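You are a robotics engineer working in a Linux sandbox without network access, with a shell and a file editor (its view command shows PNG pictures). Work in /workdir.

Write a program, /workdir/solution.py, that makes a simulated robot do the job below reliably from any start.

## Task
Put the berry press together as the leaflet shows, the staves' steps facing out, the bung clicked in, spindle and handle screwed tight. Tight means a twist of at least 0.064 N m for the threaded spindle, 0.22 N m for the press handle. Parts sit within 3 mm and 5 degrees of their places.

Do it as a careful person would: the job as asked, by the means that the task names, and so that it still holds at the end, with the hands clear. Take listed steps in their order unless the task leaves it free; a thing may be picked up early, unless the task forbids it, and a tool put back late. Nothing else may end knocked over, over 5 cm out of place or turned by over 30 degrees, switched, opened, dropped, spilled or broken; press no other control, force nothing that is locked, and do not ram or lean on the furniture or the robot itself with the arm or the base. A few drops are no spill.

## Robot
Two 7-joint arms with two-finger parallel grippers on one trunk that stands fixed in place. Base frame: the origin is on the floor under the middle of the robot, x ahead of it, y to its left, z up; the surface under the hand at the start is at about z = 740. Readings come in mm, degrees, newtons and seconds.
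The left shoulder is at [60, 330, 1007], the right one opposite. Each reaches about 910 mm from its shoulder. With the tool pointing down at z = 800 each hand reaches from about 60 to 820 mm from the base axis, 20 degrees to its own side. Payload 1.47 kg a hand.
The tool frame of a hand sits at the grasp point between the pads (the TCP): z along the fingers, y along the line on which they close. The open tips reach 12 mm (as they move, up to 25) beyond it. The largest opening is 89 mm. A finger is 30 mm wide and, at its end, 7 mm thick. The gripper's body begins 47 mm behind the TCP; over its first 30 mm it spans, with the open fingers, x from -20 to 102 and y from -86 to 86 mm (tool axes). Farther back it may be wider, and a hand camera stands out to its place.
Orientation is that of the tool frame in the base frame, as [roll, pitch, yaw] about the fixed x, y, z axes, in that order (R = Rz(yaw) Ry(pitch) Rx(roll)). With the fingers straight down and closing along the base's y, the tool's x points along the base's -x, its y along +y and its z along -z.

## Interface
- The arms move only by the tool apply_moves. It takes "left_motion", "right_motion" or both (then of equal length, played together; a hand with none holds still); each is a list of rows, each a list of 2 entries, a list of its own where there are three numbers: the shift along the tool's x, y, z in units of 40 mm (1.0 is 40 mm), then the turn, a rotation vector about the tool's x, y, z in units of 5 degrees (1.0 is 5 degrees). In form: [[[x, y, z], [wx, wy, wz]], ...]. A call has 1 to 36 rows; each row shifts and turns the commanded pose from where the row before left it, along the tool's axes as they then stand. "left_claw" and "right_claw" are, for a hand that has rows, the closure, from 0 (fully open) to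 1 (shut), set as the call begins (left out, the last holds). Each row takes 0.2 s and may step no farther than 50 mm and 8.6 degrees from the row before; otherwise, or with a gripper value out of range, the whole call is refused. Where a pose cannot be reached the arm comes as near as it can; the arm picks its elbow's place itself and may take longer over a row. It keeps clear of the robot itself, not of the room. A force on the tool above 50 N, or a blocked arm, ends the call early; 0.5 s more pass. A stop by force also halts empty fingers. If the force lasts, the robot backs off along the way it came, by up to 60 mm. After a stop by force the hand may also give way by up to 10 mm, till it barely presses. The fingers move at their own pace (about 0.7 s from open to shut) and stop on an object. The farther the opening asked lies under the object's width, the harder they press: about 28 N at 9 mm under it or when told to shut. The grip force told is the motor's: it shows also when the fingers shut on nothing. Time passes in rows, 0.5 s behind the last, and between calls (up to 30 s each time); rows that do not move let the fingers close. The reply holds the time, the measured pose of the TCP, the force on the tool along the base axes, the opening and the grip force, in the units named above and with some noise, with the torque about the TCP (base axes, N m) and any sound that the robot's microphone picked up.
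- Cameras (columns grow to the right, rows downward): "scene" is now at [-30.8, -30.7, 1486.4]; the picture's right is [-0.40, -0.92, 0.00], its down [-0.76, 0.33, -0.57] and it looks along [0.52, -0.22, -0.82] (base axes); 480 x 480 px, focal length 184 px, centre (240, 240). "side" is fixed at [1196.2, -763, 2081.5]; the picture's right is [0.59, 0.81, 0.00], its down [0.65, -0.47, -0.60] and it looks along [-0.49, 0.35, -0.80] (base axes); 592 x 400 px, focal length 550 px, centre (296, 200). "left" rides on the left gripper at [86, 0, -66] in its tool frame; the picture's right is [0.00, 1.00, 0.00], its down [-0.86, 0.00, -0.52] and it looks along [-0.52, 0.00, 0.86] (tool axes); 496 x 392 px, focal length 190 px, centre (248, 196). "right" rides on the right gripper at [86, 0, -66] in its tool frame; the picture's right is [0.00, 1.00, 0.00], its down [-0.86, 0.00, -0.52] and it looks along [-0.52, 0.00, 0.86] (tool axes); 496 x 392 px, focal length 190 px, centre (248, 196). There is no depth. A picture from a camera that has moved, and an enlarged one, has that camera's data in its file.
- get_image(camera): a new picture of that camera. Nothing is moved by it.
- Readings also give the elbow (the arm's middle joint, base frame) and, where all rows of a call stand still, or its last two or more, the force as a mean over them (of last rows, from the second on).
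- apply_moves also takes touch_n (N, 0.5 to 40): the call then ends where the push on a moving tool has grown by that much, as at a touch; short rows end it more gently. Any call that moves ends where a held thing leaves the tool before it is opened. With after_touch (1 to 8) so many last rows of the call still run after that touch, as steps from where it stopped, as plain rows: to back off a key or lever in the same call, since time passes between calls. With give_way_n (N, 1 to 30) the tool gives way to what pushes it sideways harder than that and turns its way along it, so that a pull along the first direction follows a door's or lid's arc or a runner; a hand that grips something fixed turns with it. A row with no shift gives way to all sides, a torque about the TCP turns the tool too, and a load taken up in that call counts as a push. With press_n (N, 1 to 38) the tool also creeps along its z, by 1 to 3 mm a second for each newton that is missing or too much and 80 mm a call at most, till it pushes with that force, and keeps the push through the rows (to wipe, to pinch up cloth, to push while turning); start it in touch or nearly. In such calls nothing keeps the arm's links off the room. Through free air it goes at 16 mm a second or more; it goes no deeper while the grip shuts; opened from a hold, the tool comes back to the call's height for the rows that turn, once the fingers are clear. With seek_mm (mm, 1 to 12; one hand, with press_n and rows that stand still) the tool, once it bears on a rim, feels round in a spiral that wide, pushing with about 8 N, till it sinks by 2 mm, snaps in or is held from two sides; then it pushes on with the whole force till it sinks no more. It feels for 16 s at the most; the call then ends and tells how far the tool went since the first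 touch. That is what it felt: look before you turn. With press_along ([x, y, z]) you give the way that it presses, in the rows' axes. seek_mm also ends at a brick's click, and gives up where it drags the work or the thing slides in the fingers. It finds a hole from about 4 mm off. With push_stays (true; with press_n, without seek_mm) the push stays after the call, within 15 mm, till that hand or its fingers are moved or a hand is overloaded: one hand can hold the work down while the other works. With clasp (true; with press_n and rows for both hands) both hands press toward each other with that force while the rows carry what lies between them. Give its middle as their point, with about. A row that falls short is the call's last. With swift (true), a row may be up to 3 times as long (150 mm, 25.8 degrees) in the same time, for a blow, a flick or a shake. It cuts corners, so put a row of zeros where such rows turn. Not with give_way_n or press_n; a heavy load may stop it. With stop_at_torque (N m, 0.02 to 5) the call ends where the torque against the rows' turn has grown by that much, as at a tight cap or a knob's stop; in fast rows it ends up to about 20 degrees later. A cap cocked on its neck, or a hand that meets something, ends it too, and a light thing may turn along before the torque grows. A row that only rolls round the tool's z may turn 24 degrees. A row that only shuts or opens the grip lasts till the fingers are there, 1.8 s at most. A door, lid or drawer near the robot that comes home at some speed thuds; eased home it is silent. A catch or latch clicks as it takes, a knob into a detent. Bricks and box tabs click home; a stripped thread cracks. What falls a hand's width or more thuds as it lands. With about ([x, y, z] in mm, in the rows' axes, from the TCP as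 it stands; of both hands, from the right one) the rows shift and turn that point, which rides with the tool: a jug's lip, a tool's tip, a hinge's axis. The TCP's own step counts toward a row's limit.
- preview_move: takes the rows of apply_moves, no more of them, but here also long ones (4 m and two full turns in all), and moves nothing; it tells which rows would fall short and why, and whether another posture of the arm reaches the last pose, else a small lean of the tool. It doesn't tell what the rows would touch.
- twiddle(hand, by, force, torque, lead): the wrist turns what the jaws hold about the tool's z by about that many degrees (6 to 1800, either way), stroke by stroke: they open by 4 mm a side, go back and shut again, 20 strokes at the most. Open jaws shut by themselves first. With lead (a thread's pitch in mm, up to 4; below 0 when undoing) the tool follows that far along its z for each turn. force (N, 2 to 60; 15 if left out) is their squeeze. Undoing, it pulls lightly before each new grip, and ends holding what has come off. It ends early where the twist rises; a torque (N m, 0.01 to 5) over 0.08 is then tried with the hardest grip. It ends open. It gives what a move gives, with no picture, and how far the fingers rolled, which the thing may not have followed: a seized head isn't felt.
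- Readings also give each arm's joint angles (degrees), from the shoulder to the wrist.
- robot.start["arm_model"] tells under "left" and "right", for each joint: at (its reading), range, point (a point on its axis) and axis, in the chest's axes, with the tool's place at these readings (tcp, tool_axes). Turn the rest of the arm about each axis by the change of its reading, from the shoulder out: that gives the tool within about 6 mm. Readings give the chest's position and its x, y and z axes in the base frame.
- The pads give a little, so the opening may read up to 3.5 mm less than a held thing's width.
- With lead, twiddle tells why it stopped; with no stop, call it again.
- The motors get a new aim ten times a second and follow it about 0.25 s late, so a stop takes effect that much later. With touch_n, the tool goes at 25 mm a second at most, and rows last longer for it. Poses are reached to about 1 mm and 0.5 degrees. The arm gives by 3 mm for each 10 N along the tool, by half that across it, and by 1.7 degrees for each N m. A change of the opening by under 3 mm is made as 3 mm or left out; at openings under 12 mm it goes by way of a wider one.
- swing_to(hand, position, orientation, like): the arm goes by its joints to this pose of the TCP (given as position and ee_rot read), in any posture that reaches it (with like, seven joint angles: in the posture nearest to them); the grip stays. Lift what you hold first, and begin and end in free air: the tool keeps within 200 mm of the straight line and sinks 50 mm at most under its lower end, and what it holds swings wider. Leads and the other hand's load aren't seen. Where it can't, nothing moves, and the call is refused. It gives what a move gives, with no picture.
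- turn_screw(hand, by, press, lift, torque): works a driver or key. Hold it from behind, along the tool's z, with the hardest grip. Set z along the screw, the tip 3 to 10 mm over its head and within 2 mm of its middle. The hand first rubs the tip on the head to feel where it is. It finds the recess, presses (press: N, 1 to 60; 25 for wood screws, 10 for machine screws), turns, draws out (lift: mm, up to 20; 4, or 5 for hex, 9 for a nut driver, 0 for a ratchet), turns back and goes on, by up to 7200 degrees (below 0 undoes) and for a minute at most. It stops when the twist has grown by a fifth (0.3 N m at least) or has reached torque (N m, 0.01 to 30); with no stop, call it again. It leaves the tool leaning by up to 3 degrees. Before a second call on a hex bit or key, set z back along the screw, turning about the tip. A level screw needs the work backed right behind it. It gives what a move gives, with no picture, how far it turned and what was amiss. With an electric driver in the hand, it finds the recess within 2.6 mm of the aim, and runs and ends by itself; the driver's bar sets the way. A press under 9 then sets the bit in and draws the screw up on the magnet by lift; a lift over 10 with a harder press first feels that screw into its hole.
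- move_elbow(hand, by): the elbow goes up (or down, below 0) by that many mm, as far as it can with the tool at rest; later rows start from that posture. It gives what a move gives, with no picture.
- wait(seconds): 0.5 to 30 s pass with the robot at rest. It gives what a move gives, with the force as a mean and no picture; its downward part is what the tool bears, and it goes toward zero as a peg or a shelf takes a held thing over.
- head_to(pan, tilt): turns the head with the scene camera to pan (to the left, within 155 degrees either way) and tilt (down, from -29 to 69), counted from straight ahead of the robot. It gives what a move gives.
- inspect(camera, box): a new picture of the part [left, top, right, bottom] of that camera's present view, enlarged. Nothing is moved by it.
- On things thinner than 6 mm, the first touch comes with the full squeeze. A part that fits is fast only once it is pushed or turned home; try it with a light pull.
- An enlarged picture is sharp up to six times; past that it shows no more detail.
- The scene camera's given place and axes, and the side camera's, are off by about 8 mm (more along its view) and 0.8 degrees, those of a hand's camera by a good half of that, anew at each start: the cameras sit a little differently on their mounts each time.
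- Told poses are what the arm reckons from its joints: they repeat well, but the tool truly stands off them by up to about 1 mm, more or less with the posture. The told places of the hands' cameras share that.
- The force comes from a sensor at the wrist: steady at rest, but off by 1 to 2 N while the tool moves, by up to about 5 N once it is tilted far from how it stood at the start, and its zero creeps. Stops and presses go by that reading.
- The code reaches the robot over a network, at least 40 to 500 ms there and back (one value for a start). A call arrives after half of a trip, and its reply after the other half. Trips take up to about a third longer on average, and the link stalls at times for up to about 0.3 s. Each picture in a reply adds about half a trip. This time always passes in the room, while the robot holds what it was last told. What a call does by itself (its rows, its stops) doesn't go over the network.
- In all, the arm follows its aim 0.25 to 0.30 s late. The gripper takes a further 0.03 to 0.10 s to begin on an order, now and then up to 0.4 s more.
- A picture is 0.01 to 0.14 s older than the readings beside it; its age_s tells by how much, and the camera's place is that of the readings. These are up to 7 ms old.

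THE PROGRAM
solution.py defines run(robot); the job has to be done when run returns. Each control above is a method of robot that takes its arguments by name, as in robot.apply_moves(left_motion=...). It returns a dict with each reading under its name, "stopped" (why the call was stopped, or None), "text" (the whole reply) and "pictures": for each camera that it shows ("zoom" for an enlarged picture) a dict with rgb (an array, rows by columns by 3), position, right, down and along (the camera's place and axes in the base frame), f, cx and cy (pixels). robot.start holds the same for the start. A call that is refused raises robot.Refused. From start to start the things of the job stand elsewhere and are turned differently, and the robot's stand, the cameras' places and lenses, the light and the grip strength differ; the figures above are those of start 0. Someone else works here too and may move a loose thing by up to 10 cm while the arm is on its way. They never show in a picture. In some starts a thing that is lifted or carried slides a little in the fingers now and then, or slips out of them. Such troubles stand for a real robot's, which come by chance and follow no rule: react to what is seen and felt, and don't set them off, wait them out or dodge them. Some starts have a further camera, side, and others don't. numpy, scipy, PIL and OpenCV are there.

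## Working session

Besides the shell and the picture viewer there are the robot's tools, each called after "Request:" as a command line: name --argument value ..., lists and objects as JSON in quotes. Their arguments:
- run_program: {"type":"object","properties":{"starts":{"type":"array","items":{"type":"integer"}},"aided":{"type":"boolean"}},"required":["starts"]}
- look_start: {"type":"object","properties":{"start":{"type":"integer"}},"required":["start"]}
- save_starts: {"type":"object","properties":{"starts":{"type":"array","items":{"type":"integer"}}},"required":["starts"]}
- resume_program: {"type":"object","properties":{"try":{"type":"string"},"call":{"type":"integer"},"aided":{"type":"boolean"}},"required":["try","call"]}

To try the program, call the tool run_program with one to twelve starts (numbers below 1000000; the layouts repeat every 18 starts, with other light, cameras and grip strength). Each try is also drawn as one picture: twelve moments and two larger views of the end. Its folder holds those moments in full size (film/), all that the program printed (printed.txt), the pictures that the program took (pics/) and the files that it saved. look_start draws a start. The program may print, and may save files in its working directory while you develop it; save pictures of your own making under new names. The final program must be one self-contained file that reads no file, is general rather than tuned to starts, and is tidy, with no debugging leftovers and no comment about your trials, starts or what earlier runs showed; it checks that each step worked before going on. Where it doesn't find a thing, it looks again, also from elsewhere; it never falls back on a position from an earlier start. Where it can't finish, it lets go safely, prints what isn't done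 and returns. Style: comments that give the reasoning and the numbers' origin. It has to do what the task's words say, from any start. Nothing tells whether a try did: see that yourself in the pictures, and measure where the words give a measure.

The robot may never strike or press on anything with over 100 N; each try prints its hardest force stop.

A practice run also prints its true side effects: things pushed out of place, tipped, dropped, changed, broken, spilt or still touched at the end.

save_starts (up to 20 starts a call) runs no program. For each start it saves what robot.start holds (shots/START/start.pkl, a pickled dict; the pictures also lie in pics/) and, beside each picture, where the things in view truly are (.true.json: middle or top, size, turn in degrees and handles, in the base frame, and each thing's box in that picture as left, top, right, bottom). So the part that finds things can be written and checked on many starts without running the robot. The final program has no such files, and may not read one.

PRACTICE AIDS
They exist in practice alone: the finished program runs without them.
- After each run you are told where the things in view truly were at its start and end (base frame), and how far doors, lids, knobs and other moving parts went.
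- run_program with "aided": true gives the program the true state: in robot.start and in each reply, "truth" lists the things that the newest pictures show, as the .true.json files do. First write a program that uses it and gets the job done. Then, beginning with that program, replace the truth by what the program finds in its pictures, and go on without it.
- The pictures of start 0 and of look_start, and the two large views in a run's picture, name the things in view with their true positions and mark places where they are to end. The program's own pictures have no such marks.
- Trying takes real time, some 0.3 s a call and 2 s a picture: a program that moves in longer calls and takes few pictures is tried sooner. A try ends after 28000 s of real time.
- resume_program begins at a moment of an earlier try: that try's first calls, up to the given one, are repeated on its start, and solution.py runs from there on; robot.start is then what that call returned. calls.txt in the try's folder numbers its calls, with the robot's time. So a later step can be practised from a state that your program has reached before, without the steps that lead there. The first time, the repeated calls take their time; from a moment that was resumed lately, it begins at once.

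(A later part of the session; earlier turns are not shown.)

```bash
cd /workdir && ls && cat build.sh && wc -l src/*.py dev/*.py && cat src/a_geometry.py
```

```text
base.pkl
build.sh
core.py
dev
lib0.py
m.png
m2.png
m_base.py
m_base2.py
m_left.py
m_left2.py
m_parts.py
main0.py
meas.py
mont.py
pics
pr.sh
rack.pkl
reach.py
runs
shots
solution.py
src
start0
#!/bin/bash
cd /workdir; cat src/*.py > core.py; cat core.py "$@" > solution.py; python3 -m pyflakes solution.py 2>/dev/null
  177 src/a_geometry.py
  276 src/b_parts.py
  185 src/c_arm.py
  349 src/d_vision.py
   71 src/f_job.py
   16 dev/dims.py
    4 dev/main_survey.py
   10 dev/rec.py
 1088 total
"""Put the berry press together.

Every part has a small CAD-like model. The hand cameras find the parts by matching the
models' edges, a planner picks grips that are within reach and clear of the neighbours, and
each part is set in by touch. The right hand assembles. The left hand only passes on what
the right cannot reach, by way of a free spot on the table.

Lengths are in mm, angles in degrees, forces in N. A pose is a 4 x 4 matrix.
"""
import cv2
import numpy as np
from scipy.spatial import ConvexHull
from scipy.spatial.transform import Rotation

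TABLE = 740.0                       # height of the table top, from the task


class Setback(Exception):
    """A step did not work; looking again and retrying may cure it."""


class Impasse(Exception):
    """The job cannot go on."""


# ------------------------------------------------------------------------------ geometry

def shift(x=0.0, y=0.0, z=0.0):
    pose = np.eye(4)
    pose[:3, 3] = x, y, z
    return pose


def turn(x=0.0, y=0.0, z=0.0):
    """The pose turned by the rotation vector (x, y, z)."""
    pose = np.eye(4)
    pose[:3, :3] = Rotation.from_rotvec([x, y, z], degrees=True).as_matrix()
    return pose


def inverse(pose):
    return np.linalg.inv(pose)


def carry(pose, points):
    """Points given in the frame `pose`, expressed in its parent frame."""
    return np.asarray(points, float) @ pose[:3, :3].T + pose[:3, 3]


def rotation_vector(pose):
    return Rotation.from_matrix(pose[:3, :3]).as_rotvec(degrees=True)


def gap(a, b):
    """Distance and angle between two poses."""
    step = inverse(a) @ b
    return np.linalg.norm(step[:3, 3]), np.linalg.norm(rotation_vector(step))


def raised(pose, height):
    return shift(z=height) @ pose


def box_corners(low, high):
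    return np.array([(x, y, z) for x in (low[0], high[0]) for y in (low[1], high[1])
                     for z in (low[2], high[2])], float)


STILL = np.eye(4)
DOWN = turn(y=180)                  # fingers down, camera on the robot's side


def tool_pose(position, yaw, tilt=0.0):
    """Fingers down, turned by `yaw`; a positive `tilt` lifts the camera's side."""
    return shift(*position) @ turn(z=yaw) @ DOWN @ turn(y=tilt)


class Shape:
    """A model: sharp edges and cylinders to be seen, convex solids to hide and to touch."""

    def __init__(self, spacing=3.0):
        self.spacing = spacing
        self.points, self.tangents = np.zeros((0, 3)), np.zeros((0, 3))
        self.cylinders = []         # their outline depends on where the eye is
        self.solids = []            # (corners, planes) of what blocks the view
        self.skin = np.zeros((0, 3))

    def _edge(self, points, tangents, at):
        self.points = np.vstack([self.points, carry(at, points)])
        self.tangents = np.vstack([self.tangents, tangents @ at[:3, :3].T])

    def line(self, start, end, at=STILL):
        start, span = np.array(start, float), np.subtract(end, start)
        length = np.linalg.norm(span)
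        count = max(1, int(length / self.spacing))
        along = np.arange(1, count + 1)[:, None] / (count + 1)
        self._edge(start + along * span, np.tile(span / length, (count, 1)), at)

    def ring(self, radius, z, at=STILL):
        angles = np.linspace(0, 2 * np.pi, int(np.clip(2.5 * radius, 20, 72)), endpoint=False)
        c, s = np.cos(angles), np.sin(angles)
        self._edge(np.c_[radius * c, radius * s, z + 0 * c], np.c_[-s, c, 0 * c], at)

    def solid(self, corners, at=STILL, hides=True):
        corners = carry(at, corners)
        hull = ConvexHull(corners)
        if hides:
            self.solids.append((corners, np.unique(hull.equations.round(3), axis=0)))
        # Points on its faces, so close that no part of the gripper slips between them.
        points, pitch = [corners], max(4.0, 0.8 * self.spacing)
        for a, b, c in corners[hull.simplices]:
            count = int(max(np.linalg.norm(v) for v in (b - a, c - a, c - b)) / pitch) + 1
            i, j = np.nonzero(np.add.outer(np.arange(count + 1), np.arange(count + 1)) <= count)
            points.append(a + np.outer(i / count, b - a) + np.outer(j / count, c - a))
        points = np.vstack([self.skin] + points)
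        self.skin = points[np.unique(np.round(points / pitch), axis=0, return_index=True)[1]]

    def box(self, low, high, at=STILL):
        corners = box_corners(low, high)
        self.solid(corners, at)
        for i in range(8):
            for bit in (1, 2, 4):
                if not i & bit:
                    self.line(corners[i], corners[i | bit], at)

    def disc(self, radius, bottom, top, at=STILL, hides=True):
        """A round solid with no edges of its own."""
        angles = np.linspace(0, 2 * np.pi, 24, endpoint=False)
        self.solid([(radius * np.cos(a), radius * np.sin(a), z)
                    for a in angles for z in (bottom, top)], at, hides)

    def wall(self, inner, outer, bottom, top, hides=True):
        """A ring-shaped solid, made of 24 straight pieces."""
        half = inner * np.tan(np.pi / 24)
        for k in range(24):
            self.solid(box_corners((inner, -half, bottom), (outer, half, top)),
                       turn(z=15 * k), hides)

    def cylinder(self, radius, bottom, top, at=STILL, rims=True):
        self.disc(radius, bottom, top, at)
        self.cylinders.append((*carry(at, [(0, 0, bottom), (0, 0, top)]), radius))
        if rims:
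            self.ring(radius, bottom, at)
            self.ring(radius, top, at)

    def edges(self, eye):
        """Edge points and their directions, with the cylinders' outlines as seen from `eye`."""
        points, tangents = [self.points], [self.tangents]
        for start, end, radius in self.cylinders:
            length = np.linalg.norm(end - start)
            axis = (end - start) / length
            toward = eye - start - axis * ((eye - start) @ axis)
            distance = np.linalg.norm(toward)
            if distance < 1.5 * radius:
                continue
            toward, cosine = toward / distance, radius / distance
            aside = np.cross(axis, toward) * np.sqrt(1 - cosine ** 2)
            count = max(2, int(length / self.spacing))
            spine = start + np.arange(1, count + 1)[:, None] / (count + 1) * (end - start)
            for sign in (1, -1):
                points.append(spine + radius * (cosine * toward + sign * aside))
                tangents.append(np.tile(axis, (count, 1)))
        return np.vstack(points), np.vstack(tangents)

    def hides(self, points, eye):
        """For each point, whether one of the solids stands between it and the eye."""
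        hidden = np.zeros(len(points), bool)
        for _, planes in self.solids:
            # The solid is shrunk by 0.3 mm, so that it does not hide its own edges.
            room = -planes[:, 3] - 0.3 - points @ planes[:, :3].T
            rate = (eye - points) @ planes[:, :3].T
            crossing = room / np.where(abs(rate) < 1e-9, 1e-9, rate)
            enters = np.where(rate < 0, crossing, 0).max(1)
            leaves = np.where(rate >= 0, crossing, 1).min(1)
            hidden |= np.maximum(enters, 0) < np.minimum(leaves, 1)
        return hidden
```

```bash
cd /workdir && cat src/b_parts.py
```

```text
# --------------------------------------------------------------------------------- parts
# Sizes were measured on the parts. Each model's origin is the middle of its underside when
# it stands as in the press.

ALONG_X = turn(y=90)                # lays a cylinder's axis along x


def base_shape():
    """The spout points along x."""
    shape = Shape(spacing=6)
    for k in range(10):
        pocket = turn(z=18 + 36 * k)
        for side in (-12.3, 12.3):
            shape.line((48, side, 40), (62, side, 40), pocket)
        for radius, half, z in ((65.3, 20, 42), (63, 12, 42), (46, 12, 41.3), (42.8, 12, 41.3)):
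            shape.line((radius, -half, z), (radius, half, z), pocket)
        shape.solid(box_corners((42.8, -14, 20), (65.3, 14, 40)), pocket)
    shape.cylinder(9, 20, 50, rims=False)
    shape.ring(9, 50)
    shape.ring(4, 50)
    shape.ring(98.65, 30.1)
    shape.ring(94.5, 30.7)
    shape.ring(9.3, 24, shift(83))
    shape.ring(6.2, 24, shift(83))
    shape.cylinder(5.7, 98, 113, shift(z=9) @ ALONG_X, rims=False)
    shape.ring(5.7, 113, shift(z=9) @ ALONG_X)
    shape.disc(98.6, 0, 20)
    shape.wall(94.5, 98.6, 20, 30.7, hides=False)
    shape.wall(63, 68, 38, 42, hides=False)
    return shape


def round_shape(radius, height, hole=None):
    shape = Shape()
    shape.cylinder(radius, 0, height)
    if hole:
        shape.ring(hole, height)
        shape.ring(hole, 0)
    return shape


def bung_shape():
    """A spool with a short peg under it."""
    shape = Shape(spacing=1.5)
    shape.cylinder(5.75, 0, 4.6, rims=False)
    shape.cylinder(8.55, 4.6, 8.5, rims=False)
    shape.cylinder(7.05, 12, 29, rims=False)
    shape.cylinder(8.55, 32.5, 36, rims=False)
    shape.disc(7, 8, 33)
    for radius, z in ((5.75, 0), (8.55, 4.6), (8.2, 36.4)):
        shape.ring(radius, z)
    return shape


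def plate_shape():
    shape = round_shape(40.6, 15.5)
    shape.box((-35, -15.35, 15.5), (35, 15.35, 34))
    shape.ring(10.5, 34)
    return shape


def spindle_shape():
    shape = Shape()
    shape.cylinder(5.9, 8, 110, rims=False)
    shape.disc(4, 0, 113)
    shape.ring(4.8, 113)
    return shape


def stave_shape():
    """The step is on the +x side."""
    shape = Shape(spacing=4)
    outline = [(-7.4, 0), (7.4, 0), (7.4, 79.5), (1.45, 79.5), (1.45, 100.7), (-2, 104.6),
               (-7.4, 104.6)]
    for (x0, z0), (x1, z1) in zip(outline, outline[1:] + outline[:1]):
        shape.line((x0, -11.9, z0), (x0, 11.9, z0))
        for y in (-11.9, 11.9):
            shape.line((x0, y, z0), (x1, y, z1))
    shape.solid(box_corners((-7.4, -11.9, 0), (7.4, 11.9, 79.5)))
    shape.solid([(x, y, z) for x, z in outline[3:] + [(-7.4, 78), (1.45, 78)]
                 for y in (-11.9, 11.9)])
    return shape


def hoop_shape():
    shape = Shape()
    for radius in (58, 60.7):
        shape.ring(radius, 0)
        shape.ring(radius, 16.9)
    shape.wall(58.1, 60.5, 0, 16.9)
    for side in (0, 180):
        shape.box((60.7, -7.5, 1.6), (88.3, 7.5, 15.5), turn(z=side))
    return shape


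def block_shape():
    shape = Shape()
    shape.box((-33.8, -14.85, 0), (33.8, 14.85, 33.8))
    shape.ring(7.3, 33.8)
    shape.ring(7.3, 0)
    return shape


def handle_shape():
    """A threaded hub with two arms along x."""
    shape = round_shape(13.7, 26, 6.2)
    for side in (0, 180):
        arm = turn(z=side) @ shift(z=15.8) @ ALONG_X
        shape.cylinder(5.3, 14, 41, arm, rims=False)
        shape.cylinder(7.75, 45.5, 52, arm, rims=False)
        shape.disc(5.3, 41, 54.5, arm)
        shape.line((54.5, -4, 15.8), (54.5, 4, 15.8), turn(z=side))
    return shape


def rack_shape():
    shape = Shape(spacing=6)
    shape.box((-48, -135, 0), (48, 135, 27.8))
    return shape


def leaflet_shape():
    """A board that leans back along x from its lower edge, on a foot plate."""
    shape = Shape(spacing=10)
    shape.line((0, -212, 1), (0, 212, 1))
    shape.line((149, -212, 272), (149, 212, 272))
    for y in (-212, 212):
        shape.line((0, y, 1), (149, y, 272))
    shape.solid([(x + depth, y, z) for x, z in ((0, 0), (149, 272)) for depth in (0, 4)
                 for y in (-212, 212)])
    shape.solid(box_corners((0, -212, 0), (190, 212, 2)))
    return shape


def tip_length(opening):
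    """How far the fingertips reach beyond the TCP: the jaws swing on links."""
    return np.interp(opening, (0, 18, 31, 45, 62, 88.8), (24.7, 25.3, 25, 23.6, 21, 12.5))


PAD = 16.0                          # half the width of a finger


class Grip:
    """A way to hold a part: `tool` is the tool's pose in the part's frame."""

    def __init__(self, point, across, width, play, tilt=0.0, corner=0.0, cost=0.0):
        """The fingertips' edge, at `corner` from its middle, lies on `point`. With `across`
        0 the jaws close along the part's y. `play` is the room on each side when letting go."""
        self.tool = tool_pose(point, across, tilt) @ shift(-corner, 0, -tip_length(width))
        self.width, self.cost = width, cost
        self.wide = min(width + 18, 88)
        self.loose = min(width + 2 * play, 88)


def grips_from_above(point, across, width, play, cost=0.0):
    """The straight grip, and leaning ones for a part that is hard to get at."""
    grips = [Grip(point, across, width, play, cost=cost)]
    for tilt in (15, -15, 30, -30):
        # The lower corner of the pad goes no deeper than the straight grip's edge.
        corner = carry(shift(*point) @ turn(z=across), (np.sign(tilt) * 9, 0, 0))
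        grips.append(Grip(corner, across, width, play, tilt, -np.sign(tilt) * PAD,
                          cost + abs(tilt) / 5))
    return grips


def grips_when_lying(top, middle, across, width, below):
    """Grips for a part that lies on the side facing `across`, `below` mm under its axis.

    The first leans by 55 degrees, as far as the wrist clears the table; a quarter turn then
    stands the part up with the tool leaning 35 degrees the other way. The second is straight
    down on the part's middle, to move it to where there is room for the first."""
    def near_table(point):
        return carry(shift(*point) @ turn(z=across), (min(below - 1.5, 12), 0, 0))
    return [Grip(near_table(top), across, width, 8, -35, -PAD, cost=8),
            Grip(near_table(middle), across, width, 6, -90, cost=8)]


class Kind:
    """What is known of one sort of thing."""

    def __init__(self, name, shape, colour, grips=(), fold=1, lying=(), lookalikes=(180,)):
        """`colour` is the logarithm of its red, green and blue over the table's. It looks the
        same `fold` times in a turn about z, and nearly so after the turns in `lookalikes`.
        `lying` lists the rotations, besides upright, in which it can rest."""
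        self.name, self.shape, self.grips, self.fold = name, shape, list(grips), fold
        self.colour, self.lookalikes = np.array(colour), lookalikes
        self.symmetries = [turn(z=360 * k / fold) for k in range(fold)]
        self.rests = [STILL]
        for rotation in lying:
            skin = carry(rotation, shape.skin)
            x, y, _ = (skin.min(0) + skin.max(0)) / 2
            self.rests.append(shift(-x, -y, -skin[:, 2].min()) @ rotation)
        self.middle = (shape.skin.min(0) + shape.skin.max(0)) / 2
        self.radius = np.linalg.norm(shape.skin - self.middle, axis=1).max()


ROUND = 24                          # a round part is tried in steps of 15 degrees
ON_SIDE = [turn(y=90)]

BASE = Kind('base', base_shape(), (-0.6, -1.2, -0.7), lookalikes=range(36, 360, 36))
RACK = Kind('rack', rack_shape(), (-0.4, -0.5, -0.5))
LEAFLET = Kind('leaflet', leaflet_shape(), (0, 0.1, 0.4), lookalikes=())
HOLDER = Kind('spindle holder', round_shape(26.2, 30.7), (-0.3, -0.4, -0.4), fold=ROUND)
STAND = Kind('bung stand', round_shape(18, 10.7, 6.4), (-0.1, -0.2, -0.2), fold=ROUND)
BUNG = Kind('bung', bung_shape(), (0, 0.1, 0.3), fold=ROUND, lying=ON_SIDE,
            grips=grips_from_above((0, 0, 26), 0, 17, 6)
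            + grips_when_lying((0, 0, 32), (0, 0, 26), 0, 17, 8.5))
PLATE = Kind('plate', plate_shape(), (-0.1, -0.1, -0.1), fold=2,
             grips=grips_from_above((0, 0, 19), 0, 31, 5))
SPINDLE = Kind('spindle', spindle_shape(), (-0.3, -0.1, 0.2), fold=ROUND, lying=ON_SIDE,
               grips=grips_from_above((0, 0, 88), 0, 11.5, 5)
               + grips_when_lying((0, 0, 95), (0, 0, 60), 0, 11.5, 5.9))
STAVE = Kind('stave', stave_shape(), (-0.4, -0.5, -0.5),
             lying=[turn(y=90), turn(y=-90), turn(x=90), turn(x=-90)],
             grips=[grip for side in (0, 180) for grip in
                    grips_from_above((-3, 0, 84.6), side + 90, 9, 4.5)
                    + grips_when_lying((-3, 0, 94), (0, 0, 50), side + 90, 9, 11.9)[:1]
                    + grips_when_lying((0, 0, 94), (0, 0, 50), side + 90, 14.8, 11.9)[1:]
                    + grips_when_lying((0, 0, 90), (0, 0, 50), side, 23.8, 7.4)])
# The hoop goes on by a lug. Its wall serves to bring it nearer when no lug is in reach.
HOOP = Kind('hoop', hoop_shape(), (-1.4, -1.3, -0.9), fold=2,
            grips=grips_from_above((78, 0, 2), 0, 15.5, 6)
            + grips_from_above((78, 0, 2), 180, 15.5, 6, cost=1)
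            + [Grip(carry(turn(z=angle), (58.3, 0, 2)), angle + side, 4.5, 8, cost=10)
               for angle in (45, 67, 90, 113, 135) for side in (90, 270)])
# The spindle's tip meets the palm unless the lower block is held by its top 6.5 mm.
BLOCK = Kind('block', block_shape(), (-0.9, -1.1, -0.8), fold=2,
             lying=[turn(x=90), turn(y=90)],
             grips=grips_from_above((0, 0, 15), 0, 30, 4)
             + grips_from_above((0, 0, 27.3), 0, 30, 4, cost=2)
             + grips_from_above((0, 0, 15), 90, 67.6, 5, cost=6)
             + [grip for side in (0, 180) for grip in
                grips_when_lying((0, 0, 24), (0, 0, 17), side + 90, 67.6, 14.85)
                + grips_when_lying((0, 0, 24), (0, 0, 17), side, 30, 33.8)])
WASHER = Kind('washer', round_shape(20.6, 11.2, 6.7), (-0.6, -0.4, 0.0), fold=ROUND,
              grips=grips_from_above((0, 0, 2), 0, 41, 5))
HANDLE = Kind('handle', handle_shape(), (-0.4, -1.0, -0.6), fold=2,
              grips=grips_from_above((0, 0, 6), 0, 28, 5))

RACK_SLOTS = [shift(x, 54 * k, 6) for x in (25, -25) for k in range(-2, 3)]
HOLDER_SLOT = shift(z=4.8)


class Thing:
    """One thing on the table, in a hand or in the press."""

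    def __init__(self, kind, pose, host=None):
        """With a `host` (the rack, the holder or the base) it moves along with that."""
        self.kind, self.host, self.riders = kind, None, []
        self.local = pose
        self.put(pose, host)

    @property
    def pose(self):
        return self.host.pose @ self.local if self.host else self.local

    @pose.setter
    def pose(self, pose):
        self.local = inverse(self.host.pose) @ pose if self.host else pose

    def put(self, pose, host=None):
        if self.host:
            self.host.riders.remove(self)
        self.host = host
        if host:
            host.riders.append(self)
        self.pose = pose

    @property
    def middle(self):
        return carry(self.pose, self.kind.middle)

    def skin(self):
        return carry(self.pose, self.kind.shape.skin)
```

```bash
cd /workdir && cat src/c_arm.py
```

```text
# ----------------------------------------------------------------------------------- arm

FULL_OPENING = 88.8
# The hand camera in the tool frame, from the task: columns right, down, along, position.
CAMERA = np.array([[0, -0.8556, -0.5176, 86], [1, 0, 0, 0], [0, -0.5176, 0.8556, -66],
                   [0, 0, 0, 1]])
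# From the arm model: the two long links, and the wrist's centre behind and beside the TCP.
UPPER_ARM, FOREARM, WRIST_BEHIND, WRIST_ASIDE = 297.7, 351.2, 247.0, 76.0


def gripper_boxes(opening):
    """The hand as boxes (low corner, high corner) in the tool frame, for y >= 0 only: it is
    symmetric. The first five are one finger with its links, then comes the palm."""
    half, tip = opening / 2, tip_length(opening)
    return np.array([
        [(-PAD, half, tip - 8), (PAD, half + 7, tip)],
        [(-PAD, half, tip - 40), (PAD, half + 12, tip - 8)],
        [(-PAD, half, tip - 47), (PAD, half + 17, tip - 34)],
        [(-19, half, tip - 56), (19, min(half + 34, 80), tip - 47)],
        [(-20, min(half, 20), -75), (20, min(half + 50, 86), tip - 56)],
        [(-22, -50, -70), (30, 50, -46.5)],
        [(-42, -64, -165), (42, 64, -66)],              # body
        [(62, -27, -125), (120, 27, -50)],              # camera
        [(-62, -30, -126), (-33, 30, -73)],             # connector
        [(-62, -62, -300), (62, 62, -150)],             # flange
        [(-115, -115, -300), (115, 115, -205)],         # wrist, whichever way it is offset
    ], float)


class Arm:
    """One arm, with its latest readings and its camera."""

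    def __init__(self, robot, side):
        self.robot, self.side = robot, side
        self.sign = 1 if side == 'left' else -1
        self.shoulder = np.array([60, 330 * self.sign, 1007.0])
        self.mount = STILL          # the camera's true pose in the frame of its told one
        self.calibrated = False
        self.table_colour = None
        self.read(robot.start)

    def read(self, reply):
        self.reply = reply
        self.tool = shift(*reply[self.side + '_position'])
        self.tool[:3, :3] = Rotation.from_euler('xyz', reply[self.side + '_ee_rot'],
                                                degrees=True).as_matrix()
        self.force = np.array(reply[self.side + '_force'])
        self.opening = reply[self.side + '_gripper_width']
        return reply

    # --- reach

    def azimuth(self, pose):
        x, y = pose[:2, 3] - self.shoulder[:2]
        return np.degrees(np.arctan2(y, x))

    def wrist(self, pose):
        """From the shoulder to the wrist's centre, with the elbow up."""
        axis = pose[:3, 2]
        behind = pose[:3, 3] - WRIST_BEHIND * axis - self.shoulder
        aside = behind - axis * (behind @ axis)
        return behind - WRIST_ASIDE * aside / max(np.linalg.norm(aside), 1e-6)

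    def split(self, pose):
        """The pose's lean (a rotation vector) and its yaw counted from the arm's direction."""
        pivot = np.cross((0, 0, -1), pose[:3, 2])
        size = np.linalg.norm(pivot)
        lean = pivot / max(size, 1e-9) * np.degrees(np.arctan2(size, -pose[2, 2]))
        upright = turn(*-lean) @ pose
        yaw = np.degrees(np.arctan2(-upright[0, 1], upright[1, 1]))
        return lean, (yaw - self.azimuth(pose)) % 360

    def strain(self, pose):
        """0 for an easy pose, growing toward the arm's limits, infinite beyond them."""
        stretch = np.linalg.norm(self.wrist(pose))
        # The last joint's stops lie at yaws of 5 and 355 when the elbow is up.
        winding = abs(self.split(pose)[1] - 180)
        if not 135 < stretch < UPPER_ARM + FOREARM - 9 or winding > 160:
            return np.inf
        return (max(0, stretch - 610) / 10 + max(0, 220 - stretch) / 20
                + max(0, winding - 110) / 15)

    # --- moving

    def path(self, start, end, step=45.0, from_here=False):
        """Poses on the straight way, turning so that the last joint never meets its stop."""
        (lean0, yaw0), (lean1, yaw1) = self.split(start), self.split(end)
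        if from_here:
            joint = self.reply[self.side + '_joint angles'][6]
            yaw0 += 360 * round((180 + self.sign * joint - yaw0) / 360)
        if gap(start, end)[1] < 15 and abs(yaw1 - yaw0) > 300:
            yaw1 += 360 * round((yaw0 - yaw1) / 360)
        yaw0, yaw1 = yaw0 + self.azimuth(start), yaw1 + self.azimuth(end)
        way = end[:3, 3] - start[:3, 3]
        angle = abs(yaw1 - yaw0) + np.linalg.norm(lean1 - lean0)
        count = int(max(np.linalg.norm(way) / step, angle / 8)) + 1
        return [shift(*start[:3, 3] + s * way) @ turn(*lean0 + s * (lean1 - lean0))
                @ turn(z=yaw0 + s * (yaw1 - yaw0)) @ DOWN
                for s in np.arange(1, count + 1) / count]

    def rows(self, poses):
        """The rows that lead through the poses, in units of 40 mm and 5 degrees."""
        steps = [inverse(a) @ b for a, b in zip([self.tool] + poses, poses)]
        return [[(s[:3, 3] / 40).tolist(), (rotation_vector(s) / 5).tolist()] for s in steps]

    def play(self, rows, opening=None, **options):
        """Run the rows. Returns why they were stopped, or None."""
        if opening is not None:
            options[self.side + '_claw'] = float(np.clip(1 - opening / FULL_OPENING, 0, 1))
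        for first in range(0, len(rows), 36):
            options[self.side + '_motion'] = rows[first:first + 36]
            if self.read(self.robot.apply_moves(**options))['stopped']:
                break
        return self.reply['stopped']

    def move(self, *stops, step=45.0, **options):
        poses = self.path(self.tool, stops[0], step, from_here=True)
        for start, end in zip(stops, stops[1:]):
            poses += self.path(start, end, step)
        return self.play(self.rows(poses), **options)

    def settle(self, pose, tolerance=0.5):
        """Go there and take out the error that the joints' friction leaves."""
        for _ in range(3):
            distance, angle = gap(self.tool, pose)
            if distance < tolerance and angle < 0.4:
                break
            self.move(pose)

    def jaws(self, opening):
        self.play([[[0, 0, 0], [0, 0, 0]]], opening)

    def lift_elbow(self):
        """The elbow sags sideways over many moves, which would eat up the joints' ranges."""
        wrist = self.wrist(self.tool)
        length = np.linalg.norm(wrist)
        along = (UPPER_ARM ** 2 - FOREARM ** 2 + length ** 2) / (2 * length)
        rise = wrist[2] / length
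        highest = (self.shoulder[2] + along * rise
                   + np.sqrt(max(0, (UPPER_ARM ** 2 - along ** 2) * (1 - rise ** 2))))
        sag = highest - self.reply[self.side + '_elbow'][2]
        if sag > 45:
            try:
                self.read(self.robot.move_elbow(hand=self.side, by=float(min(sag, 150))))
            except self.robot.Refused:
                pass

    # --- looking

    def camera(self):
        return self.tool @ CAMERA @ self.mount

    def aim(self, point, distance, yaw, tilt):
        """The tool's pose from which the camera looks straight at `point`."""
        camera = tool_pose((0, 0, 0), yaw, tilt) @ CAMERA
        return tool_pose(point - distance * camera[:3, 2] - camera[:3, 3], yaw, tilt)

    def picture(self, box=None):
        if box is None:
            data = self.robot.get_image(camera=self.side)['pictures'][self.side]
        else:
            data = self.robot.inspect(camera=self.side, box=box)['pictures']['zoom']
        return Picture(self, data)

    def close_up(self, point, radius):
        """A picture enlarged on the ball of that radius."""
        whole = self.robot.start['pictures'][self.side]
        height, width = whole['rgb'].shape[:2]
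        x, y, depth = carry(inverse(self.camera()), point)
        scale = whole['f'] / max(depth, 30)
        half_v = np.clip(scale * radius, height / 12, height / 2)    # sharp up to six times
        half_u = half_v * width / height
        u = np.clip(whole['cx'] + scale * x, half_u, width - half_u)
        v = np.clip(whole['cy'] + scale * y, half_v, height - half_v)
        return self.picture([round(u - half_u), round(v - half_v),
                             round(u + half_u), round(v + half_v)])

    def quarters(self):
        """The whole view in four enlarged pictures that overlap a little."""
        height, width = self.robot.start['pictures'][self.side]['rgb'].shape[:2]
        w, h = round(0.54 * width), round(0.54 * height)
        return [self.picture([u, v, u + w, v + h])
                for u in (0, width - w) for v in (0, height - h)]
```

```bash
cd /workdir && cat src/d_vision.py
```

```text
# -------------------------------------------------------------------------------- vision

class Picture:
    """A hand camera's picture, with where it was taken from."""

    def __init__(self, arm, data):
        self.arm, self.opening = arm, arm.opening
        self.told = np.eye(4)
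        self.told[:3] = np.c_[data['right'], data['down'], data['along'], data['position']]
        # Arrays count from the first pixel's middle, the camera's data from its corner.
        self.lens = np.array([[data['f'], 0, data['cx'] - 0.5],
                              [0, data['f'], data['cy'] - 0.5], [0, 0, 1]])
        # The root evens out the grain and gives edges in the shade their due.
        self.image = cv2.GaussianBlur(16 * np.sqrt(data['rgb'].astype(np.float32) + 4),
                                      (0, 0), 0.8)
        self.grain = float(np.median(np.linalg.norm(np.diff(self.image, axis=1), axis=2)))

    @property
    def camera(self):
        return self.told @ self.arm.mount

    def project(self, points):
        """Pixel coordinates and depths."""
        rays = carry(inverse(self.camera), points) @ self.lens.T
        return rays[:, :2] / np.maximum(rays[:, 2:], 1.0), rays[:, 2]

    def open_view(self, things=()):
        """A mask of the pixels that show neither the hand nor any of the things."""
        mask = np.ones(self.image.shape[:2], np.uint8)
        tool = self.told @ inverse(CAMERA)
        bodies = [carry(tool, box_corners(low - 1, high + 1) * (1, side, 1))
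                  for low, high in gripper_boxes(self.opening)[:6] for side in (1, -1)]
        bodies += [carry(thing.pose, corners) for thing in things
                   for corners, _ in thing.kind.shape.solids]
        for corners in bodies:
            pixels, depths = self.project(corners)
            if depths.min() > 1:
                outline = cv2.convexHull(np.clip(pixels, -3e4, 3e4).astype(np.int32))
                cv2.fillConvexPoly(mask, outline, 0)
        return cv2.erode(mask, np.ones((5, 5), np.uint8), borderValue=0)

    def shows(self, points, others, mask):
        """For each point, whether it is in the open view and not behind one of `others`."""
        pixels, depths = self.project(points)
        height, width = mask.shape
        u, v = np.round(np.clip(pixels, 0, (width - 1, height - 1))).astype(int).T
        seen = (depths > 20) & (mask[v, u] > 0)
        eye = self.camera[:3, 3]
        for other in others:
            rays, toward = points - eye, other.middle - eye
            nearest = np.clip(rays @ toward / (rays ** 2).sum(1), 0, 1)[:, None] * rays
            near = seen & (np.linalg.norm(nearest - toward, axis=1) < other.kind.radius)
            if near.any():
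                into = inverse(other.pose)
                seen[near] = ~other.kind.shape.hides(carry(into, points[near]), carry(into, eye))
        return seen

    def sample(self, pixels):
        pixels = pixels.astype(np.float32)
        return cv2.remap(self.image, pixels[..., 0], pixels[..., 1], cv2.INTER_CUBIC,
                         borderMode=cv2.BORDER_REPLICATE)

    def colours(self, points):
        """The logarithms of red, green and blue at these points."""
        return 2 * np.log(self.sample(self.project(points)[0][None])[0].clip(1) / 16)


class Trace:
    """The visible model edges of some things, laid over one picture."""

    def __init__(self, picture, group, others):
        self.picture = picture
        eye = picture.camera[:3, 3]
        points, tangents = [], []
        for thing in group:
            p, t = thing.kind.shape.edges(carry(inverse(thing.pose), eye))
            points.append(carry(thing.pose, p))
            tangents.append(t @ thing.pose[:3, :3].T)
        points, tangents = np.vstack(points), np.vstack(tangents)
        blockers = group + [other for other in others if other not in group]
        seen = picture.shows(points, blockers, picture.open_view())
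        self.points, self.tangents = points[seen], tangents[seen]

    def profiles(self, motion, reach):
        """With the things moved by `motion`, the contrast across each edge point for offsets
        of up to `reach` pixels, in half pixels; also the points, and the pixels by which each
        moves across its edge per mm along x, y and z."""
        points = carry(motion, self.points)
        pixels, _ = self.picture.project(points)
        along = self.picture.project(points + 0.1 * self.tangents @ motion[:3, :3].T)[0] - pixels
        along /= np.linalg.norm(along, axis=1, keepdims=True).clip(1e-9)
        across = along[:, ::-1] * (1, -1)
        rates = np.stack([((self.picture.project(points + 0.1 * axis)[0] - pixels)
                           * across).sum(1) / 0.1 for axis in np.eye(3)], 1)
        offsets = np.arange(-2 * reach - 1, 2 * reach + 2) / 2
        line = pixels[:, None] + offsets[:, None] * across[:, None]
        values = sum(self.picture.sample(line + k * along[:, None]) for k in (-2, 0, 2)) / 3
        contrast = np.linalg.norm(values[:, 2:] - values[:, :-2], axis=2)
        return contrast, points, rates

    def clarity(self, contrast):
        """Contrast on a scale from 0 (grain) to 1 (a sure edge)."""
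        return contrast ** 2 / (contrast ** 2 + (1.5 + 1.5 * self.picture.grain) ** 2)


def twist_rates(points, rates, frame):
    """Pixels per mm and per degree, for shifts along and turns about the axes of `frame`."""
    torque = np.cross(points - frame[:3, 3], rates) * np.pi / 180
    return np.hstack([rates @ frame[:3, :3], torque @ frame[:3, :3]])


def twisted(frame, twist):
    """The motion that shifts and turns along the axes of `frame`."""
    return frame @ shift(*twist[:3]) @ turn(*twist[3:]) @ inverse(frame)


def vote(traces, frame, spread):
    """Of some thousand motions within +-`spread`, the one that lays most edges on contrast."""
    twists = np.random.default_rng(0).uniform(-1, 1, (4000, 6)) * spread
    twists[0] = 0
    grid = 2 / len(twists) ** (1 / np.count_nonzero(spread))    # their spacing, in spreads
    score = 0
    for trace in traces:
        _, points, rates = trace.profiles(STILL, 1)
        rates = twist_rates(points, rates, frame)
        extent = np.median(np.linalg.norm(rates * spread, axis=1))
        reach = int(min(2 * extent + 4, 120))
        clarity = trace.clarity(trace.profiles(STILL, reach)[0]).astype(np.float32)
        # Peaks count, not busy areas; they are widened so that the samples cannot miss them.
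        width = max(2.0, grid * extent)
        clarity = (cv2.GaussianBlur(clarity, (0, 1), width)
                   - 0.7 * cv2.GaussianBlur(clarity, (0, 1), 3 * width))
        some = np.arange(0, len(points), len(points) // 400 + 1)
        columns = np.round(2 * (twists @ rates[some].T + reach)).clip(0, 4 * reach).astype(int)
        score = score + clarity[some, columns].mean(1) * len(points)
    return twisted(frame, twists[np.argmax(score)])


def matches(trace, motion, reach):
    """For each edge point the offset to the picture's edge nearest to it, and its weight."""
    contrast, points, rates = trace.profiles(motion, reach)
    offsets = np.arange(-2 * reach + 1, 2 * reach) / 2
    before, middle, after = contrast[:, :-2], contrast[:, 1:-1], contrast[:, 2:]
    peaks = middle * (middle >= before) * (middle > after)
    best = (np.arange(len(points)), (peaks * np.exp(-1.4 * (offsets / reach) ** 2)).argmax(1))
    bend = np.minimum(before[best] - 2 * middle[best] + after[best], -1e-6)
    found = offsets[best[1]] + np.clip((before[best] - after[best]) / bend / 4, -0.25, 0.25)
    return found, trace.clarity(peaks[best]), points, rates


def fit(group, pictures, others, spread, frame=None, mount_spread=None, search=True):
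    """Move the things of `group` together so that their edges fit the pictures.

    `spread` is how far off they may be along and about the axes of `frame` (by default the
    room's axes, at the first thing). With `mount_spread` the camera's mount is fitted too.
    Returns the share of the edges that the pictures bear out."""
    if frame is None:
        frame = shift(*group[0].middle)
    spread = np.array(spread, float)

    def traces():
        return [t for t in (Trace(p, group, others) for p in pictures) if len(t.points) > 8]

    def apply(motion):
        for thing, pose in [(thing, motion @ thing.pose) for thing in group]:
            thing.pose = pose

    for scale in (1, 0.3) if search else ():
        found = traces()
        if found:
            apply(vote(found, frame, spread * scale))
    found, motion = traces(), STILL
    if not found:
        return 0.0
    spreads = np.r_[spread, np.zeros(6) if mount_spread is None else mount_spread]
    so_far = np.zeros(12)
    for reach in (5, 4, 3, 2, 2):
        offsets, weights, rates = [], [], []
        for trace in found:
            offset, weight, points, rate = matches(trace, motion, reach)
            offsets.append(offset)
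            weights.append(weight)
            rates.append(np.hstack([twist_rates(points, rate, frame),
                                    -twist_rates(points, rate, trace.picture.camera)]))
        offsets, weights = np.concatenate(offsets), np.concatenate(weights)
        rates, step = np.vstack(rates) * spreads, np.zeros(12)
        for _ in range(4):          # least squares, with stray matches weighted down
            trust = weights / (1 + ((offsets - rates @ step) / (reach / 3)) ** 2)
            stiffness = 4.0         # how hard each freedom is drawn to where it began
            step = np.linalg.solve(rates.T * trust @ rates + stiffness * np.eye(12),
                                   rates.T * trust @ offsets - stiffness * so_far)
        so_far += step
        step = step * spreads
        motion = twisted(frame, step[:6]) @ motion
        if mount_spread is not None:
            arm = pictures[0].arm
            arm.mount = arm.mount @ shift(*step[6:9]) @ turn(*step[9:])
    apply(motion)
    return support(group, pictures, others)


def support(group, pictures, others):
    """The share of the visible model edges that lie on an edge of the pictures."""
    votes = [np.zeros(10)]          # so that a few chance matches do not make a high share
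    for picture in pictures:
        trace = Trace(picture, group, others)
        if len(trace.points):
            offset, weight, _, rates = matches(trace, STILL, 4)
            allowed = 0.8 + 0.3 * np.linalg.norm(rates, axis=1)     # a pixel, and 0.3 mm
            votes.append(weight * np.exp(-0.5 * (offset / allowed) ** 2))
    return float(np.concatenate(votes).mean())


def colour_of(thing, pictures, others):
    """The thing's median colour over the table's, as logarithms; None if it is out of view."""
    points = thing.skin()
    points = points[::len(points) // 600 + 1]
    blockers = [thing] + [other for other in others if other is not thing]
    colours = []
    for picture in pictures:
        seen = picture.shows(points, blockers, picture.open_view())
        if seen.any():
            colours.append(picture.colours(points[seen]) - picture.arm.table_colour)
    return np.median(np.vstack(colours), 0) if colours else None


class TopView:
    """Pictures laid flat on planes over a part of the table, to search them for a shape."""
    CELL = 2.0

    def __init__(self, pictures, low, high, known=()):
        self.pictures, self.low = pictures, np.array(low, float)
        self.size = tuple(((high - self.low) / self.CELL).astype(int) + 1)
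        self.masks = [picture.open_view(known) for picture in pictures]
        self.layers = {}

    def layer(self, height):
        """Edge directions in the plane at that height, as (cos, sin) of twice their angle."""
        if height not in self.layers:
            plane = np.array([[self.CELL, 0, self.low[0]], [0, self.CELL, self.low[1]],
                              [0, 0, TABLE + height], [0, 0, 1]])
            total, count = 0, 0.3
            for picture, mask in zip(self.pictures, self.masks):
                warp = picture.lens @ (inverse(picture.camera) @ plane)[:3]
                flags = cv2.WARP_INVERSE_MAP | cv2.INTER_LINEAR
                per_cell = picture.lens[0, 0] * self.CELL / (picture.camera[2, 3] - TABLE)
                image = cv2.GaussianBlur(picture.image, (0, 0), max(0.3 * per_cell, 0.1))
                flat = cv2.warpPerspective(image, warp, self.size, flags=flags)
                valid = cv2.warpPerspective(mask, warp, self.size, flags=flags)
                valid = cv2.erode(valid, np.ones((3, 3), np.uint8)).astype(np.float32)
                dx, dy = (cv2.Sobel(flat, -1, k, 1 - k, scale=1 / 8) for k in (1, 0))
                xx, yy, xy = (dx * dx).sum(2), (dy * dy).sum(2), (dx * dy).sum(2)
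                total = total + np.stack([xx - yy, 2 * xy]) * valid / (xx + yy + 25)
                count = count + valid
            self.layers[height] = [cv2.GaussianBlur(f, (0, 0), 0.8) for f in total / count]
        return self.layers[height]

    def candidates(self, shapes, yaws, number):
        """The best places for the level edges of `shapes`, a list of (shape, pose on the
        table at the origin). Returns poses to multiply those by, best first."""
        eye = np.array([0, 0, 3000.0])
        points, tangents = [], []
        for shape, pose in shapes:
            p, t = shape.edges(carry(inverse(pose), eye))
            seen = ~shape.hides(p, carry(inverse(pose), eye))
            points.append(carry(pose, p[seen]))
            tangents.append(t[seen] @ pose[:3, :3].T)
        points, tangents = np.vstack(points), np.vstack(tangents)
        level = (abs(tangents[:, 2]) < 0.3) & (points[:, 2] > 0.5)
        points, tangents = points[level], tangents[level]
        heights = np.round(points[:, 2] / 4) * 4
        half = int(np.linalg.norm(points[:, :2], axis=1).max() / self.CELL) + 2
        scores = []
        for yaw in yaws:
            cells = np.round(carry(turn(z=yaw), points) / self.CELL).astype(int) + half
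            angle = 2 * (np.arctan2(tangents[:, 1], tangents[:, 0]) + np.radians(yaw + 90))
            score = 0
            for height in np.unique(heights):
                here = heights == height
                for field, wave in zip(self.layer(height), (np.cos, np.sin)):
                    kernel = np.zeros((2 * half + 1,) * 2, np.float32)
                    np.add.at(kernel, (cells[here, 1], cells[here, 0]), wave(angle[here]))
                    score = score + cv2.filter2D(field, -1, kernel,
                                                 borderType=cv2.BORDER_CONSTANT)
            scores.append(score)
        best, which = np.max(scores, 0), np.argmax(scores, 0)
        poses = []
        for _ in range(number):
            row, column = np.unravel_index(best.argmax(), best.shape)
            x, y = self.low + self.CELL * np.array([column, row])
            poses.append(shift(x, y, TABLE) @ turn(z=yaws[which[row, column]]))
            cv2.circle(best, (int(column), int(row)), 7, -np.inf, -1)
        return poses


def on_table(xy, degrees):
    """How far off a thing that rests on the table may be: it can only slide and spin."""
    return xy, xy, 0, 0, 0, degrees


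def sharpest(pictures, point, number):
    """The pictures that show the point largest."""
    scales = []
    for picture in pictures:
        if picture.shows(point[None], (), picture.open_view())[0]:
            scales.append((picture.lens[0, 0] / picture.project([point])[1][0], picture))
    return [picture for _, picture in sorted(scales, key=lambda s: -s[0])[:number]]


def choose_lookalike(group, pictures, others, slack=3):
    """Try the turns after which the thing looks nearly the same, and keep the best."""
    start, (x, y, _) = [thing.pose for thing in group], group[0].middle
    if group[0].kind is BASE:
        x, y = start[0][:2, 3]      # its axis: the spout puts its middle off that
    results = []
    for angle in (0, *group[0].kind.lookalikes):
        for thing, pose in zip(group, start):
            thing.pose = shift(x, y) @ turn(z=angle) @ shift(-x, -y) @ pose
        score = fit(group, pictures, others, on_table(slack, 3), search=slack > 1)
        results.append((score, [thing.pose for thing in group]))
    score, poses = max(results, key=lambda result: result[0])
    for thing, pose in zip(group, poses):
        thing.pose = pose
    return score


def search(kind, view, known, rests=(STILL,), riders=(), number=5, height_slack=0):
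    """Candidates for a thing of that kind in a TopView, best first: (support, thing).
    `riders` lists (kind, pose) for what stands in it."""
    results = []
    for rest in rests:
        step = int(np.clip(200 / kind.radius, 2, 12))       # 3.5 mm at its far end
        span = 360 // kind.fold if rest is STILL else 360
        if kind.lookalikes and (span == 360):
            span = kind.lookalikes[0]
        yaws = [0] if kind.fold == ROUND and rest is STILL else np.arange(0, span, step)
        shapes = [(kind.shape, rest)] + [(k.shape, pose) for k, pose in riders]
        for pose in view.candidates(shapes, yaws, number):
            thing = Thing(kind, pose @ rest)
            group = [thing] + [Thing(k, thing.pose @ slot, thing) for k, slot in riders]
            pictures = sharpest(view.pictures, thing.middle, 4)
            if kind.radius > 100:   # too large for the pictures that show its middle
                pictures = view.pictures
            score = fit(group, pictures, known, (4, 4, height_slack, 0, 0, step))
            colour = colour_of(thing, pictures, group + list(known))
            results.append((score, thing, colour, pictures))
    return sorted(results, key=lambda result: -result[0])
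```

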